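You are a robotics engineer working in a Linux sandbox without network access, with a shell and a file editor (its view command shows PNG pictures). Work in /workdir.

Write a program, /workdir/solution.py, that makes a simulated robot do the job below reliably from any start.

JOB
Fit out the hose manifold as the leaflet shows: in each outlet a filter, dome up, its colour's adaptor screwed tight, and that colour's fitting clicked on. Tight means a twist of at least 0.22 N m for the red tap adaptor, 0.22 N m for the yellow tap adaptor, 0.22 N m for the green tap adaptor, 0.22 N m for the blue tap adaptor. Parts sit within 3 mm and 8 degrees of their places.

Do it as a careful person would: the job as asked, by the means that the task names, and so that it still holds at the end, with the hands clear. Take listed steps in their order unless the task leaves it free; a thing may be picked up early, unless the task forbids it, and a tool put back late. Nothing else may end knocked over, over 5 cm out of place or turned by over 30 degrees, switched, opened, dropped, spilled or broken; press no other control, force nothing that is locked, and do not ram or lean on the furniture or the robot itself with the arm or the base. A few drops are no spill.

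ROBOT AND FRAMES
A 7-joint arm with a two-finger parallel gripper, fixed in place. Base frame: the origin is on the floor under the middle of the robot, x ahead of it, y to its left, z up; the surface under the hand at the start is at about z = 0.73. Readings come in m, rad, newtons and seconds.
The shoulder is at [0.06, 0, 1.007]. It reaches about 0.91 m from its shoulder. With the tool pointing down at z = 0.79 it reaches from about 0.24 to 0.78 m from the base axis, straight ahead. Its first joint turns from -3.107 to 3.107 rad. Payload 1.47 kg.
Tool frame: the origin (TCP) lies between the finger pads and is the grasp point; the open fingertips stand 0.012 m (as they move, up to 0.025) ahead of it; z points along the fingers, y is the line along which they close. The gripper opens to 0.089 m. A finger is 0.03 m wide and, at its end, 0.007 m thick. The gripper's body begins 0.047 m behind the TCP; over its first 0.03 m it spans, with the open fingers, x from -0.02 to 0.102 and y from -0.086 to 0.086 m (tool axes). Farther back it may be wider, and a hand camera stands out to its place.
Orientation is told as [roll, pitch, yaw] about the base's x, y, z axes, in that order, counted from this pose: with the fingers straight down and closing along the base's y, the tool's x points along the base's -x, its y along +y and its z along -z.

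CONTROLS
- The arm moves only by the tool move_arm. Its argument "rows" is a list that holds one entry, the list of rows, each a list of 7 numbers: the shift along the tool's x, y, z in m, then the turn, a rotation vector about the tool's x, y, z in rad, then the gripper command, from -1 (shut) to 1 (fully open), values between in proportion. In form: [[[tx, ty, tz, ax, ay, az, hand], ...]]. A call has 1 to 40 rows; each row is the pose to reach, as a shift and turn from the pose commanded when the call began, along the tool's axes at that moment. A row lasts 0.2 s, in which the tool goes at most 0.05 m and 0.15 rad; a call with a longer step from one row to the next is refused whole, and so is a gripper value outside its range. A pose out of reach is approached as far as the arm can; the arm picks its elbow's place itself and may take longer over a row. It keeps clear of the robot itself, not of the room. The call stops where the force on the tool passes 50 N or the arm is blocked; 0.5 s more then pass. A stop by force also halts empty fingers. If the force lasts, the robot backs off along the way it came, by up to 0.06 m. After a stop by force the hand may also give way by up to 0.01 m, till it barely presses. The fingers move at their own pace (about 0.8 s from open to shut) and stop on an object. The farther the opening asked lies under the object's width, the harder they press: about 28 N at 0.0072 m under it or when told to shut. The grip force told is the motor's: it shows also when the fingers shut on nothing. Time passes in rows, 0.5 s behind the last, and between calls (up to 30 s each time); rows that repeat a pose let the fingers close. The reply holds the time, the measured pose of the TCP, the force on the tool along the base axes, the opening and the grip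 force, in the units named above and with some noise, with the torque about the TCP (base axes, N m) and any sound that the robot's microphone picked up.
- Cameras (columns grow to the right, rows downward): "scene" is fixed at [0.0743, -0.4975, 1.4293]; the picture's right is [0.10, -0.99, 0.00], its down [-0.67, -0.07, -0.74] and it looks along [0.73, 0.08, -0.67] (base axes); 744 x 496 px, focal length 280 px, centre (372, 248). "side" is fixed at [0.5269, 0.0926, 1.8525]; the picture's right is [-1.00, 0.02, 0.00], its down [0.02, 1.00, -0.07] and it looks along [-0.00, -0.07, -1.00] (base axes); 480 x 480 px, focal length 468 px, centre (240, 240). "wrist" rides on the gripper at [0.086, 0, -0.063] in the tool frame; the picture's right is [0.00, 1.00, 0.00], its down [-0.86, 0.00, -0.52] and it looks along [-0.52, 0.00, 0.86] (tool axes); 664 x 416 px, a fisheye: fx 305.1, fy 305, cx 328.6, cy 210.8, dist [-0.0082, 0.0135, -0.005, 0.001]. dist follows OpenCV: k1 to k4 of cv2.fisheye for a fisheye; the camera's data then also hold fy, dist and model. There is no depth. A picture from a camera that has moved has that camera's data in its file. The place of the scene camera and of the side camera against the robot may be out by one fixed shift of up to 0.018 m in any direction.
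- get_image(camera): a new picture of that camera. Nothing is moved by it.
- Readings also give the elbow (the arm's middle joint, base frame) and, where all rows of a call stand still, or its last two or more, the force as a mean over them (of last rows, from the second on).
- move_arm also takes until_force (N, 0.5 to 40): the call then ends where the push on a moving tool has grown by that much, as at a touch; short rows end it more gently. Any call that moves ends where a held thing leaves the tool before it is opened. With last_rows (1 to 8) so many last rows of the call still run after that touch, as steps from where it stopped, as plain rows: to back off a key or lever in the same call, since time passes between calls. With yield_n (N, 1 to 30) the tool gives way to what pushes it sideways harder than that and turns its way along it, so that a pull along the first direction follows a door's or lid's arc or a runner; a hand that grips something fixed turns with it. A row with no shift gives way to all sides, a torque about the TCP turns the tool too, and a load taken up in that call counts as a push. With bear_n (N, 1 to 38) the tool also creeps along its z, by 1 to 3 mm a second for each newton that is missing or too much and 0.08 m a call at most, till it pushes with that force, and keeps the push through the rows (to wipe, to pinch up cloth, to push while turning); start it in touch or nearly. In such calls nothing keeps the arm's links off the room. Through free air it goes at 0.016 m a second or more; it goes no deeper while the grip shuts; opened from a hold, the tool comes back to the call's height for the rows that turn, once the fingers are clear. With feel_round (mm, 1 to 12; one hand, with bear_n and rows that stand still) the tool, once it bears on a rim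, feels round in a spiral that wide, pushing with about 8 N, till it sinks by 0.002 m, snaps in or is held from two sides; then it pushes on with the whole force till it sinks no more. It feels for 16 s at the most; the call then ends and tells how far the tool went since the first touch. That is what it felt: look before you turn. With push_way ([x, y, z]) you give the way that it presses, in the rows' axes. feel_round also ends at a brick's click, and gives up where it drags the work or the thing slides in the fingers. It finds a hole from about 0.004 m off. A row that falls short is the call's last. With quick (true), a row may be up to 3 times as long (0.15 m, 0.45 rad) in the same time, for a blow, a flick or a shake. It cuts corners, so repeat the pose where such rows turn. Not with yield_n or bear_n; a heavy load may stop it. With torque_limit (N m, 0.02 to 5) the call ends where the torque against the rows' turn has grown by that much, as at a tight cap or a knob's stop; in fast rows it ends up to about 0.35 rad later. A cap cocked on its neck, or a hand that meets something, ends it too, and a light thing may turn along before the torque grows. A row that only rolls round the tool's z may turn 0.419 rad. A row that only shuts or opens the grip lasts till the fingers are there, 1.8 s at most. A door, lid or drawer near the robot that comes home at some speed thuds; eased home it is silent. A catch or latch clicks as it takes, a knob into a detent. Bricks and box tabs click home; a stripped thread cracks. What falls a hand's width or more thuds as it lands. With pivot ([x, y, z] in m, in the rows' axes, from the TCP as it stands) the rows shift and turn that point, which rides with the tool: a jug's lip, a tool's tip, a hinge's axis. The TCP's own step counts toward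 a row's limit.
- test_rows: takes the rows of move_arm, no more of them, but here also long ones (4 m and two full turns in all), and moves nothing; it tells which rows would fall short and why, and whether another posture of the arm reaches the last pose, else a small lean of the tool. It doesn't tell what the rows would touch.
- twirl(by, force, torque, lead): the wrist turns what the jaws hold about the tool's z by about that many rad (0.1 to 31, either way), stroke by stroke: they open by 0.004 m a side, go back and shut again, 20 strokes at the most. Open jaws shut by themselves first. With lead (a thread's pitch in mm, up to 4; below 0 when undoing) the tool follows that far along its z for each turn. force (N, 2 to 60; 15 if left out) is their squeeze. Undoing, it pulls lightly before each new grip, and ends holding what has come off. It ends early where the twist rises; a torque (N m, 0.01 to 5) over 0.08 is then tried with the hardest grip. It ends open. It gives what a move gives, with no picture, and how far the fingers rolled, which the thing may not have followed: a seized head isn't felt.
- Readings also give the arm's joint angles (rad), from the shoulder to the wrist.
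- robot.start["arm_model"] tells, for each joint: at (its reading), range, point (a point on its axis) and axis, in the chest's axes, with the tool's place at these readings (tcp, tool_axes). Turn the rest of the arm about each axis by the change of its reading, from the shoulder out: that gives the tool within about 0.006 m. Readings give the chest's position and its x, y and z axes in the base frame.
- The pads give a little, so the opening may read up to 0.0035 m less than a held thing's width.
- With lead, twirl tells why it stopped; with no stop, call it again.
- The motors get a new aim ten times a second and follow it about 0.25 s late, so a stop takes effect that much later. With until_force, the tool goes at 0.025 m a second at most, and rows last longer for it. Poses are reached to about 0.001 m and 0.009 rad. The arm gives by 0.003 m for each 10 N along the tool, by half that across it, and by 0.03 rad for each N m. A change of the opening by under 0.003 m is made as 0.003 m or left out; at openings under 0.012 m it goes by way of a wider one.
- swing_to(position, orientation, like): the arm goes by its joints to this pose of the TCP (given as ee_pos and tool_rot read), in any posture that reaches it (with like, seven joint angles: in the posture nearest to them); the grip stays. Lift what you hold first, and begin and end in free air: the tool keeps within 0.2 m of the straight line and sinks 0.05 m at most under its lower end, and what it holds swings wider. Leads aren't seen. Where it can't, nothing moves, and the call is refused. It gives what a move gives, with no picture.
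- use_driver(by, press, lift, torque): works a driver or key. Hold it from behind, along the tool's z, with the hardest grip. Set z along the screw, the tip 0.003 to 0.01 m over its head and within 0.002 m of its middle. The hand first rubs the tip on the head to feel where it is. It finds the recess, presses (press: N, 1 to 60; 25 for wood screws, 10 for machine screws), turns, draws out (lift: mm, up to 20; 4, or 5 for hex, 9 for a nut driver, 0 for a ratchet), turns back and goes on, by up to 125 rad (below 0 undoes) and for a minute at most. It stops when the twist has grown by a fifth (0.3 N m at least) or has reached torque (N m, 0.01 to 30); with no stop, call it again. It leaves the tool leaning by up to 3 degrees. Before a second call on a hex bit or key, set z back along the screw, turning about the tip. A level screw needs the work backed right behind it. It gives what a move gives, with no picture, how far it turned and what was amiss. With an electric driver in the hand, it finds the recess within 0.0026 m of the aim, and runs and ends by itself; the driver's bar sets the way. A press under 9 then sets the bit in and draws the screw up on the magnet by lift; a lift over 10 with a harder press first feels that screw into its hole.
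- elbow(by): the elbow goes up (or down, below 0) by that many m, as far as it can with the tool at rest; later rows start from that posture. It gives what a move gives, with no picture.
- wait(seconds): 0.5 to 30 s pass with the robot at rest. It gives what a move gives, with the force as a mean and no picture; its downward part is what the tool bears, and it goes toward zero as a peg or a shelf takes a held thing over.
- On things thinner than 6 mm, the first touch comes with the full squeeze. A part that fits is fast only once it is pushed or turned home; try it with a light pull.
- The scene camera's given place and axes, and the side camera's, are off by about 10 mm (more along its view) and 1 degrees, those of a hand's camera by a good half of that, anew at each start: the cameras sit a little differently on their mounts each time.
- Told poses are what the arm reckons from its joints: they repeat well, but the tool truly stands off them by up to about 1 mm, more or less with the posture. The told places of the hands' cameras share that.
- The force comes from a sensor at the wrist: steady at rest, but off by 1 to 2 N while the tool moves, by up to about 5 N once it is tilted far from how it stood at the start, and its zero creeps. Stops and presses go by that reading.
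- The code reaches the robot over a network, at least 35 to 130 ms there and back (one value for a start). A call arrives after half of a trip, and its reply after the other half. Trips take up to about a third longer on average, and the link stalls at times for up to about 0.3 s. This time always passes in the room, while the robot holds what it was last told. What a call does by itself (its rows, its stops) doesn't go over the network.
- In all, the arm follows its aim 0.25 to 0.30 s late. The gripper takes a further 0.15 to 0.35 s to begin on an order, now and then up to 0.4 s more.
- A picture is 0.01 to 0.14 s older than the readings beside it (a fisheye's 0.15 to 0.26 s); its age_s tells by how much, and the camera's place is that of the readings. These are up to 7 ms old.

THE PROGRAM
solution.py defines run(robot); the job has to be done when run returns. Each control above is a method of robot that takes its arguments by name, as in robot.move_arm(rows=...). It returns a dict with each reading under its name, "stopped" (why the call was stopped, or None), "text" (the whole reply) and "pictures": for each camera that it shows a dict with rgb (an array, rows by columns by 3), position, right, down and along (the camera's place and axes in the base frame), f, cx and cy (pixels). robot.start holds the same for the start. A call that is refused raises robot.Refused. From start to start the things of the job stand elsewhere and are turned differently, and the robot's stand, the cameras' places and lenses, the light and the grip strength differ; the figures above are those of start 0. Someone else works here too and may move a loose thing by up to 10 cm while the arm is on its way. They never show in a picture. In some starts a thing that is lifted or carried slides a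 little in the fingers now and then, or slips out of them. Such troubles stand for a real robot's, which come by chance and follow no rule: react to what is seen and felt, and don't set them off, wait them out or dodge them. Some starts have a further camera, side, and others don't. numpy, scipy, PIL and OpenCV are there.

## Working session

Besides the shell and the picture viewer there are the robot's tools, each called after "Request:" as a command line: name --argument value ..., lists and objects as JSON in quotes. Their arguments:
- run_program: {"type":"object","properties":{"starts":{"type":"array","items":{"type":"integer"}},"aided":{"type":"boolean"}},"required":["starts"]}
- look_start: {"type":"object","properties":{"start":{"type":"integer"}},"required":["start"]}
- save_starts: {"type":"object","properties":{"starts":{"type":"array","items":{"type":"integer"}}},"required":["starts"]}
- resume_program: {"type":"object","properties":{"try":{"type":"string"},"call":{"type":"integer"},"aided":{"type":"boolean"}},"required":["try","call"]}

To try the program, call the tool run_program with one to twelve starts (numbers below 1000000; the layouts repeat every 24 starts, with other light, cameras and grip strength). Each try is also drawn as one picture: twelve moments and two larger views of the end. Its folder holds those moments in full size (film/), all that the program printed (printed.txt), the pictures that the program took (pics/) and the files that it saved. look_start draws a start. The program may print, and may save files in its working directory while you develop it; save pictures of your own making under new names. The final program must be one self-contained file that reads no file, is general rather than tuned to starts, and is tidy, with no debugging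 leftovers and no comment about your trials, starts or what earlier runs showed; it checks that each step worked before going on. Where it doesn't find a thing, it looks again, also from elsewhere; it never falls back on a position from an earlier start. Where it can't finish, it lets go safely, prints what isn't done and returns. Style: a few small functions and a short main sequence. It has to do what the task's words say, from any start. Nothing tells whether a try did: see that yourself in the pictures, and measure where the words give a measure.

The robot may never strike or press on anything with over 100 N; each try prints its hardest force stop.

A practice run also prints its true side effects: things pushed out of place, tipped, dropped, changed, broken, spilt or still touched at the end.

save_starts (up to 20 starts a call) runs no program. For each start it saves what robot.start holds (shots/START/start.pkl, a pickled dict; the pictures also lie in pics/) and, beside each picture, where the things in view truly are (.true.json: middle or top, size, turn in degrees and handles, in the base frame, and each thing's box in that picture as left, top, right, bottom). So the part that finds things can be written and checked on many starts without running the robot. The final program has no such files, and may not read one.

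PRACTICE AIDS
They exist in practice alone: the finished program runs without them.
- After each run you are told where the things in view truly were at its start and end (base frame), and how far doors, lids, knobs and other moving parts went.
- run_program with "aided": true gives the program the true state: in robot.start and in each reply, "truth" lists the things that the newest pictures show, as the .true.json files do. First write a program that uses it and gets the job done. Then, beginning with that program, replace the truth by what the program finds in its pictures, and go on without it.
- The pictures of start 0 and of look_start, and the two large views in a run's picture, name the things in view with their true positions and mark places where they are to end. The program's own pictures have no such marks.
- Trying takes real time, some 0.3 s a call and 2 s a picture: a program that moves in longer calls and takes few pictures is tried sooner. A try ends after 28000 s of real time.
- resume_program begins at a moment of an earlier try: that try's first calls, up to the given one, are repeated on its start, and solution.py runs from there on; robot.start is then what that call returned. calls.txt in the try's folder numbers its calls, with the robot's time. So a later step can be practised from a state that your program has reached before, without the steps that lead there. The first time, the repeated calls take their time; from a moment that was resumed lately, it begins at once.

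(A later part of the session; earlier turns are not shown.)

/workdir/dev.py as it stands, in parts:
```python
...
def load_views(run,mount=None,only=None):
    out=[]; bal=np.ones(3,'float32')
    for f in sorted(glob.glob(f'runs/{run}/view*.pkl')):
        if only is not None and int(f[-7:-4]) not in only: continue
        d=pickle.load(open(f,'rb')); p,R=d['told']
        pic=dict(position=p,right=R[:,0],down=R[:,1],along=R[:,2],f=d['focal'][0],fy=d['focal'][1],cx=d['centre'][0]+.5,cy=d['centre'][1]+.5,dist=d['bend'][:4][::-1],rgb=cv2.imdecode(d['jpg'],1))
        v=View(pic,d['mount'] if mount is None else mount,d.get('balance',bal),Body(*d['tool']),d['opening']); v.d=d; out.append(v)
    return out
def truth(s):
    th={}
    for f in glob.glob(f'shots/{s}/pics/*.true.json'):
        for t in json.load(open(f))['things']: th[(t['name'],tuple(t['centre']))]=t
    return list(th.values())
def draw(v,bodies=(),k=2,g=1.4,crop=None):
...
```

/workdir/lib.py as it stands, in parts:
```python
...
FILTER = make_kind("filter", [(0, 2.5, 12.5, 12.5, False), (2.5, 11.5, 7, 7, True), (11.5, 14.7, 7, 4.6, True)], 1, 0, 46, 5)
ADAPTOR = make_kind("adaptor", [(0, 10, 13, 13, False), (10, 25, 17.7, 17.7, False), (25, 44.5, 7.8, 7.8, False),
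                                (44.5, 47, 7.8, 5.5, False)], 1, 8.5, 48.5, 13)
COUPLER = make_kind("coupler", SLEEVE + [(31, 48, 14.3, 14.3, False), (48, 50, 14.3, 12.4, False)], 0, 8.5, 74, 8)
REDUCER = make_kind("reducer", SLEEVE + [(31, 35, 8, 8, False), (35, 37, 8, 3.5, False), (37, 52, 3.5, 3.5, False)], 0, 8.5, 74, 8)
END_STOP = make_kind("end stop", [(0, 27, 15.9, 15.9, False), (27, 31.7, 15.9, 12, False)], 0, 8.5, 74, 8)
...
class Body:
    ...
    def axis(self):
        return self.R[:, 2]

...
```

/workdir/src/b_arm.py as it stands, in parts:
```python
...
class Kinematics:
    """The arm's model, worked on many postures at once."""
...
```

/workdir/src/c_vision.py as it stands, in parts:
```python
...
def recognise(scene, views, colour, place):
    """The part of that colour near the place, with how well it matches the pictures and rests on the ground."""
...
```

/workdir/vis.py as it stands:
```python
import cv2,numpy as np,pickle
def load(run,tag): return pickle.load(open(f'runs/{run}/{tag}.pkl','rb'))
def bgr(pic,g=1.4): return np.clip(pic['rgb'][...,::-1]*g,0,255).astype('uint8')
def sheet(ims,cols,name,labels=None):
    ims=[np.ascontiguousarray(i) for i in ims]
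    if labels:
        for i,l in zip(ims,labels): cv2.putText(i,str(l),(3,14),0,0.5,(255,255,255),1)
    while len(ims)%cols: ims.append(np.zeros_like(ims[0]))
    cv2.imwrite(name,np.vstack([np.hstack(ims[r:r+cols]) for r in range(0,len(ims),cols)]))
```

Request:
run_program --starts '[0,12,13,14,11]'

```text
start 0: the program ran to its end; ended at 208 s after 123 calls; force stops 0; side effects: none; picture: runs/007_start0/film.png
truly, at the start (base frame, m): hose manifold middle [0.583, 0.274, 0.771], turned 96.0 degrees; filter washer middle [0.748, 0.1, 0.749], turned 78.0 degrees; filter washer middle [0.714, -0.26, 0.749], turned 167.0 degrees; filter washer middle [0.472, 0.029, 0.749], turned -48.0 degrees; filter washer middle [0.475, -0.149, 0.749], turned -144.0 degrees; red tap adaptor middle [0.536, -0.259, 0.76], turned -165.0 degrees; red hose coupler middle [0.713, -0.051, 0.758], turned -164.0 degrees; yellow tap adaptor middle [0.639, -0.008, 0.76], turned 117.0 degrees; yellow drip reducer middle [0.683, -0.421, 0.758], turned -157.0 degrees; green tap adaptor middle [0.707, -0.211, 0.76], turned 174.0 degrees; green end stop middle [0.682, 0.351, 0.758], turned 119.0 degrees; blue tap adaptor middle [0.748, -0.106, 0.76], turned 119.0 degrees; blue hose coupler middle [0.743, -0.371, 0.758], turned -144.0 degrees; hose manifold board middle [0.619, -0.034, 0.736], turned -89.0 degrees
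truly, at the end (base frame, m): hose manifold middle [0.583, 0.274, 0.771], turned 96.0 degrees; filter washer middle [0.748, 0.1, 0.749], turned 78.0 degrees; filter washer middle [0.714, -0.26, 0.749], turned 167.0 degrees; filter washer middle [0.472, 0.029, 0.749], turned -48.0 degrees; filter washer middle [0.475, -0.149, 0.749], turned -144.0 degrees; red tap adaptor middle [0.536, -0.259, 0.76], turned -165.0 degrees; red hose coupler middle [0.713, -0.051, 0.758], turned -164.0 degrees; yellow tap adaptor middle [0.537, -0.046, 0.76], turned 79.0 degrees; yellow drip reducer middle [0.683, -0.421, 0.758], turned -157.0 degrees; green tap adaptor middle [0.707, -0.211, 0.76], turned 174.0 degrees; green end stop middle [0.682, 0.351, 0.758], turned 119.0 degrees; blue tap adaptor middle [0.748, -0.106, 0.76], turned 119.0 degrees; blue hose coupler middle [0.743, -0.371, 0.758], turned -144.0 degrees; hose manifold board middle [0.619, -0.034, 0.736], turned -89.0 degrees
11

start 12: the program ran to its end; ended at 186 s after 117 calls; force stops 0; side effects: none; picture: runs/007_start12/film.png
truly, at the start (base frame, m): hose manifold middle [0.503, -0.009, 0.771], turned 105.0 degrees; filter washer middle [0.663, 0.229, 0.749], turned 136.0 degrees; filter washer middle [0.743, -0.11, 0.749], turned -79.0 degrees; filter washer middle [0.787, -0.349, 0.744], turned -126.0 degrees; filter washer middle [0.582, -0.294, 0.749], turned -91.0 degrees; red tap adaptor middle [0.727, -0.209, 0.76], turned 146.0 degrees; red hose coupler middle [0.662, 0.056, 0.758], turned 81.0 degrees; yellow tap adaptor middle [0.763, 0.155, 0.76], turned 57.0 degrees; yellow drip reducer middle [0.526, -0.282, 0.758], turned -140.0 degrees; green tap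 adaptor middle [0.739, 0.019, 0.76], turned 154.0 degrees; green end stop middle [0.662, 0.306, 0.758], turned 42.0 degrees; blue tap adaptor middle [0.653, -0.11, 0.76], turned 109.0 degrees; blue hose coupler middle [0.629, -0.31, 0.758], turned 100.0 degrees; hose manifold board middle [0.625, -0.067, 0.736], turned -91.0 degrees
truly, at the end (base frame, m): hose manifold middle [0.503, -0.009, 0.771], turned 105.0 degrees; filter washer middle [0.663, 0.229, 0.749], turned 136.0 degrees; filter washer middle [0.743, -0.11, 0.749], turned -79.0 degrees; filter washer middle [0.787, -0.349, 0.744], turned -126.0 degrees; filter washer middle [0.582, -0.294, 0.749], turned -91.0 degrees; red tap adaptor middle [0.727, -0.209, 0.76], turned 146.0 degrees; red hose coupler middle [0.662, 0.056, 0.758], turned 81.0 degrees; yellow tap adaptor middle [0.763, 0.155, 0.76], turned 57.0 degrees; yellow drip reducer middle [0.526, -0.282, 0.758], turned -140.0 degrees; green tap adaptor middle [0.739, 0.019, 0.76], turned 154.0 degrees; green end stop middle [0.662, 0.306, 0.758], turned 42.0 degrees; blue tap adaptor middle [0.653, -0.11, 0.76], turned 109.0 degrees; blue hose coupler middle [0.629, -0.31, 0.758], turned 100.0 degrees; hose manifold board middle [0.625, -0.067, 0.736], turned -91.0 degrees
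12

start 13: the program ran to its end; ended at 189 s after 117 calls; force stops 0; side effects: none; picture: runs/007_start13/film.png
truly, at the start (base frame, m): hose manifold middle [0.491, -0.162, 0.771], turned -96.0 degrees; filter washer middle [0.624, 0.248, 0.749], turned 82.0 degrees; filter washer middle [0.65, 0.009, 0.749], turned -127.0 degrees; filter washer middle [0.654, 0.058, 0.749], turned -114.0 degrees; filter washer middle [0.725, 0.05, 0.749], turned -97.0 degrees; red tap adaptor middle [0.658, -0.137, 0.76], turned 128.0 degrees; red hose coupler middle [0.667, 0.343, 0.758], turned -111.0 degrees; yellow tap adaptor middle [0.489, 0.047, 0.76], turned -60.0 degrees; yellow drip reducer middle [0.639, -0.305, 0.758], turned 137.0 degrees; green tap adaptor middle [0.705, -0.248, 0.76], turned -104.0 degrees; green end stop middle [0.569, 0.091, 0.758], turned -43.0 degrees; blue tap adaptor middle [0.515, 0.203, 0.76], turned 125.0 degrees; blue hose coupler middle [0.76, -0.338, 0.752], turned 53.0 degrees
truly, at the end (base frame, m): hose manifold middle [0.491, -0.162, 0.771], turned -96.0 degrees; filter washer middle [0.624, 0.248, 0.749], turned 82.0 degrees; filter washer middle [0.65, 0.009, 0.749], turned -127.0 degrees; filter washer middle [0.654, 0.058, 0.749], turned -114.0 degrees; filter washer middle [0.725, 0.05, 0.749], turned -97.0 degrees; red tap adaptor middle [0.658, -0.137, 0.76], turned 128.0 degrees; red hose coupler middle [0.667, 0.343, 0.758], turned -111.0 degrees; yellow tap adaptor middle [0.489, 0.047, 0.76], turned -60.0 degrees; yellow drip reducer middle [0.639, -0.305, 0.758], turned 137.0 degrees; green tap adaptor middle [0.705, -0.248, 0.76], turned -104.0 degrees; green end stop middle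 [0.569, 0.091, 0.758], turned -43.0 degrees; blue tap adaptor middle [0.515, 0.203, 0.76], turned 125.0 degrees; blue hose coupler middle [0.76, -0.338, 0.752], turned 53.0 degrees; hose manifold board middle [0.575, -0.005, 0.736], turned -89.0 degrees; hose manifold leaflet middle [0.904, 0.049, 0.863], turned -94.0 degrees
12

start 14: the program ran to its end; ended at 184 s after 117 calls; force stops 0; side effects: none; picture: runs/007_start14/film.png
truly, at the start (base frame, m): hose manifold middle [0.465, -0.065, 0.771], turned -159.0 degrees; filter washer middle [0.471, 0.091, 0.749], turned -131.0 degrees; filter washer middle [0.66, 0.347, 0.749], turned -51.0 degrees; filter washer middle [0.693, -0.165, 0.749], turned 114.0 degrees; filter washer middle [0.743, -0.044, 0.749], turned 93.0 degrees; red tap adaptor middle [0.837, -0.256, 0.747], turned -22.0 degrees; red hose coupler middle [0.692, 0.079, 0.758], turned 121.0 degrees; yellow tap adaptor middle [0.724, 0.274, 0.76], turned 106.0 degrees; yellow drip reducer middle [0.575, -0.344, 0.758], turned -130.0 degrees; green tap adaptor middle [0.76, -0.201, 0.76], turned -119.0 degrees; green end stop middle [0.58, 0.097, 0.758], turned -46.0 degrees; blue tap adaptor middle [0.536, 0.215, 0.76], turned 154.0 degrees; blue hose coupler middle [0.573, -0.263, 0.758], turned -141.0 degrees; hose manifold board middle [0.619, -0.019, 0.736], turned -88.0 degrees
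truly, at the end (base frame, m): hose manifold middle [0.465, -0.065, 0.771], turned -159.0 degrees; filter washer middle [0.471, 0.091, 0.749], turned -131.0 degrees; filter washer middle [0.66, 0.347, 0.749], turned -51.0 degrees; filter washer middle [0.693, -0.165, 0.749], turned 114.0 degrees; filter washer middle [0.743, -0.044, 0.749], turned 93.0 degrees; red tap adaptor middle [0.837, -0.256, 0.747], turned -22.0 degrees; red hose coupler middle [0.692, 0.079, 0.758], turned 121.0 degrees; yellow tap adaptor middle [0.724, 0.274, 0.76], turned 106.0 degrees; yellow drip reducer middle [0.575, -0.344, 0.758], turned -130.0 degrees; green tap adaptor middle [0.76, -0.201, 0.76], turned -119.0 degrees; green end stop middle [0.58, 0.097, 0.758], turned -46.0 degrees; blue tap adaptor middle [0.536, 0.215, 0.76], turned 154.0 degrees; blue hose coupler middle [0.573, -0.263, 0.758], turned -141.0 degrees; hose manifold board middle [0.619, -0.019, 0.736], turned -88.0 degrees
12

start 11: the program ran to its end; ended at 184 s after 117 calls; force stops 0; side effects: none; picture: runs/007_start11/film.png
truly, at the start (base frame, m): hose manifold middle [0.473, -0.102, 0.771], turned -26.0 degrees; filter washer middle [0.715, 0.062, 0.749], turned -112.0 degrees; filter washer middle [0.686, 0.258, 0.749], turned -149.0 degrees; filter washer middle [0.646, -0.416, 0.749], turned 52.0 degrees; filter washer middle [0.809, -0.319, 0.737], turned 56.0 degrees; red tap adaptor middle [0.676, -0.155, 0.76], turned 116.0 degrees; red hose coupler middle [0.716, 0.2, 0.758], turned 83.0 degrees; yellow tap adaptor middle [0.568, 0.161, 0.76], turned 95.0 degrees; yellow drip reducer middle [0.756, -0.121, 0.758], turned -177.0 degrees; green tap adaptor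 middle [0.581, -0.371, 0.76], turned 140.0 degrees; green end stop middle [0.618, 0.266, 0.758], turned -145.0 degrees; blue tap adaptor middle [0.746, -0.022, 0.76], turned 104.0 degrees; blue hose coupler middle [0.554, -0.286, 0.758], turned 96.0 degrees; hose manifold board middle [0.631, -0.069, 0.736], turned -89.0 degrees
truly, at the end (base frame, m): hose manifold middle [0.473, -0.102, 0.771], turned -26.0 degrees; filter washer middle [0.715, 0.062, 0.749], turned -112.0 degrees; filter washer middle [0.686, 0.258, 0.749], turned -149.0 degrees; filter washer middle [0.646, -0.416, 0.749], turned 52.0 degrees; filter washer middle [0.809, -0.319, 0.737], turned 56.0 degrees; red tap adaptor middle [0.676, -0.155, 0.76], turned 116.0 degrees; red hose coupler middle [0.716, 0.2, 0.758], turned 83.0 degrees; yellow tap adaptor middle [0.568, 0.161, 0.76], turned 95.0 degrees; yellow drip reducer middle [0.756, -0.121, 0.758], turned -177.0 degrees; green tap adaptor middle [0.581, -0.371, 0.76], turned 140.0 degrees; green end stop middle [0.618, 0.266, 0.758], turned -145.0 degrees; blue tap adaptor middle [0.746, -0.022, 0.76], turned 104.0 degrees; blue hose coupler middle [0.554, -0.286, 0.758], turned 96.0 degrees; hose manifold board middle [0.631, -0.069, 0.736], turned -89.0 degrees
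11
```

```bash
cd /workdir && cat >> dev.py <<'EOF'
_KINDS = {k.name: k for k in (FILTER, ADAPTOR, COUPLER, REDUCER, END_STOP)}
def dec(e):
    if e[0] == 'kind': return _KINDS[e[1]]
    if e[0] == 'list': return [dec(x) for x in e[1]]
    if e[0] == 'raw': return e[1]
    o = object.__new__(globals()[e[1]]); o.__dict__.update({k: dec(v) for k, v in e[2].items()}); return o
def cp(run,name): return dec(pickle.load(open(f'runs/{run}/cp_{name}.pkl','rb'))[4])
def model(s): return Kinematics(pickle.load(open(f'shots/{s}/start.pkl','rb')))
EOF
cat > t5.py <<'EOF'
from dev import *
import sys
ims=[];L=[]
for s in [0,11,12,13,14]:
    run=f'007_start{s}'; sc=cp(run,'setup'); T=truth(s); E=[]
    for a,b,p0,p1 in pickle.load(open(f'runs/{run}/rec.pkl','rb')):
        p0=dec(p0); V=load_views(run,only=range(a,b))
        if not V: print(s,'noviews',p0); continue
        sco,p=recognise(sc,V,p0.colour,p0.p)
        tt=min(T,key=lambda x:np.linalg.norm(np.array(x['centre'])-p.p)); e=(p.p-tt['centre'])*1000
        bad=sco<0.72 or np.linalg.norm(e)>2.5 or p.kind.name not in tt['name'] or (p.kind.name in ('filter','end stop') and p.axis[2]<0.99) or (p.kind.name not in ('filter','end stop') and abs(p.axis[2])>0.06)
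        if bad or p0.kind is not p.kind:
            print(s,f'{str(p0):15s}{str(p):16s}',len(V),round(sco,2),p.p,p.axis.round(2),'|',tt['name'],e.round(1))
        if bad:
            for v in V: ims.append(draw(v,[p],k=2,crop=(p.p,200))); L.append(f'{s} {sco:.2f}')
        else: E.append([*e,sco])
    print(s,len(E),np.mean(E,0).round(2),np.std(E,0).round(2))
sheet(ims,8,'v/a.png',L)
EOF
python3 t5.py
```

```text
0 yellow adaptor yellow reducer   2 0.82 [ 0.6828 -0.4215  0.7566] [ 0.39 -0.92 -0.  ] | yellow drip reducer [-0.2 -0.5 -1.4]
0 blue coupler   blue coupler     2 0.83 [ 0.7434 -0.3721  0.7575] [-0.2  -0.98 -0.06] | blue hose coupler [ 0.4 -1.1 -0.5]
0 red coupler    red coupler      2 0.84 [ 0.7131 -0.0522  0.7563] [-0.13 -0.99 -0.06] | red hose coupler [ 0.1 -1.2 -1.7]
0 yellow adaptor yellow reducer   2 0.23 [0.6523 0.0063 0.7589] [ 0.19  0.85 -0.49] | yellow tap adaptor [13.3 14.3 -1.1]
0 9 [ 0.2  -0.64 -0.85  0.83] [0.5  0.4  0.69 0.04]
11 filter         filter           2 0.49 [ 0.809  -0.3192  0.7449] [0.16 0.26 0.95] | filter washer [-0.  -0.2  7.9]
11 red coupler    red coupler      2 0.89 [0.7155 0.1997 0.7578] [ 0.95  0.29 -0.06] | red hose coupler [-0.5 -0.3 -0.2]
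11 10 [-0.37 -0.39  0.71  0.85] [0.27 0.3  0.74 0.05]
12 filter         filter           2 0.56 [ 0.7875 -0.3494  0.7443] [0.78 0.   0.63] | filter washer [ 0.5 -0.4  0.3]
12 11 [ 0.17 -0.22 -0.07  0.85] [0.25 0.39 0.69 0.04]
13 blue coupler   blue coupler     2 0.84 [ 0.7598 -0.3375  0.7531] [-0.97  0.08  0.24] | blue hose coupler [-0.2  0.5  1.1]
13 yellow adaptor yellow reducer   2 0.79 [ 0.6395 -0.3042  0.7591] [-0.68 -0.73 -0.01] | yellow drip reducer [0.5 0.8 1.1]
13 filter         filter           2 0.78 [0.6499 0.0095 0.7526] [ 0. -0.  1.] | filter washer [-0.1  0.5  3.6]
13 yellow adaptor yellow adaptor   2 0.79 [0.4885 0.0474 0.7634] [-0.82 -0.57 -0.  ] | yellow tap adaptor [-0.5  0.4  3.4]
13 filter         filter           2 0.8 [0.7251 0.0503 0.7516] [-0.02  0.    1.  ] | filter washer [0.1 0.3 2.6]
13 filter         filter           2 0.81 [0.6541 0.0584 0.7521] [-0. -0.  1.] | filter washer [0.1 0.4 3.1]
13 green end stop green end stop   2 0.89 [0.5687 0.0912 0.7609] [0.01 0.02 1.  ] | green end stop [-0.3  0.2  2.9]
13 blue adaptor   blue adaptor     2 0.8 [0.5143 0.2032 0.7629] [-0.82 -0.57 -0.  ] | blue tap adaptor [-0.7  0.2  2.9]
13 filter         filter           2 0.79 [0.6246 0.2481 0.7525] [-0.01  0.    1.  ] | filter washer [0.6 0.1 3.5]
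13 4 [0.49 0.32 1.35 0.81] [0.65 0.34 0.29 0.01]
14 yellow adaptor yellow reducer   2 0.83 [ 0.5745 -0.3454  0.7576] [-0.76  0.65 -0.01] | yellow drip reducer [-0.5 -1.4 -0.4]
14 blue coupler   blue coupler     2 0.88 [ 0.5732 -0.2647  0.7575] [-0.79  0.62 -0.07] | blue hose coupler [ 0.2 -1.7 -0.5]
14 red adaptor    red adaptor      2 0.84 [ 0.8371 -0.2578  0.7466] [ 0.01  0.9  -0.43] | red tap adaptor [ 0.1 -1.8 -0.4]
14 filter         filter           2 0.69 [0.4701 0.0903 0.7488] [-0.21 -0.    0.98] | filter washer [-0.9 -0.7 -0.2]
14 yellow adaptor yellow adaptor   2 0.87 [0.7262 0.272  0.7604] [0.96 0.28 0.  ] | yellow tap adaptor [ 2.2 -2.   0.4]
14 filter         filter           2 0.87 [0.6619 0.3453 0.7492] [ 0.01 -0.    1.  ] | filter washer [ 1.9 -1.7  0.2]
14 7 [ 0.36 -1.53 -0.26  0.86] [0.6  0.52 0.65 0.04]
```

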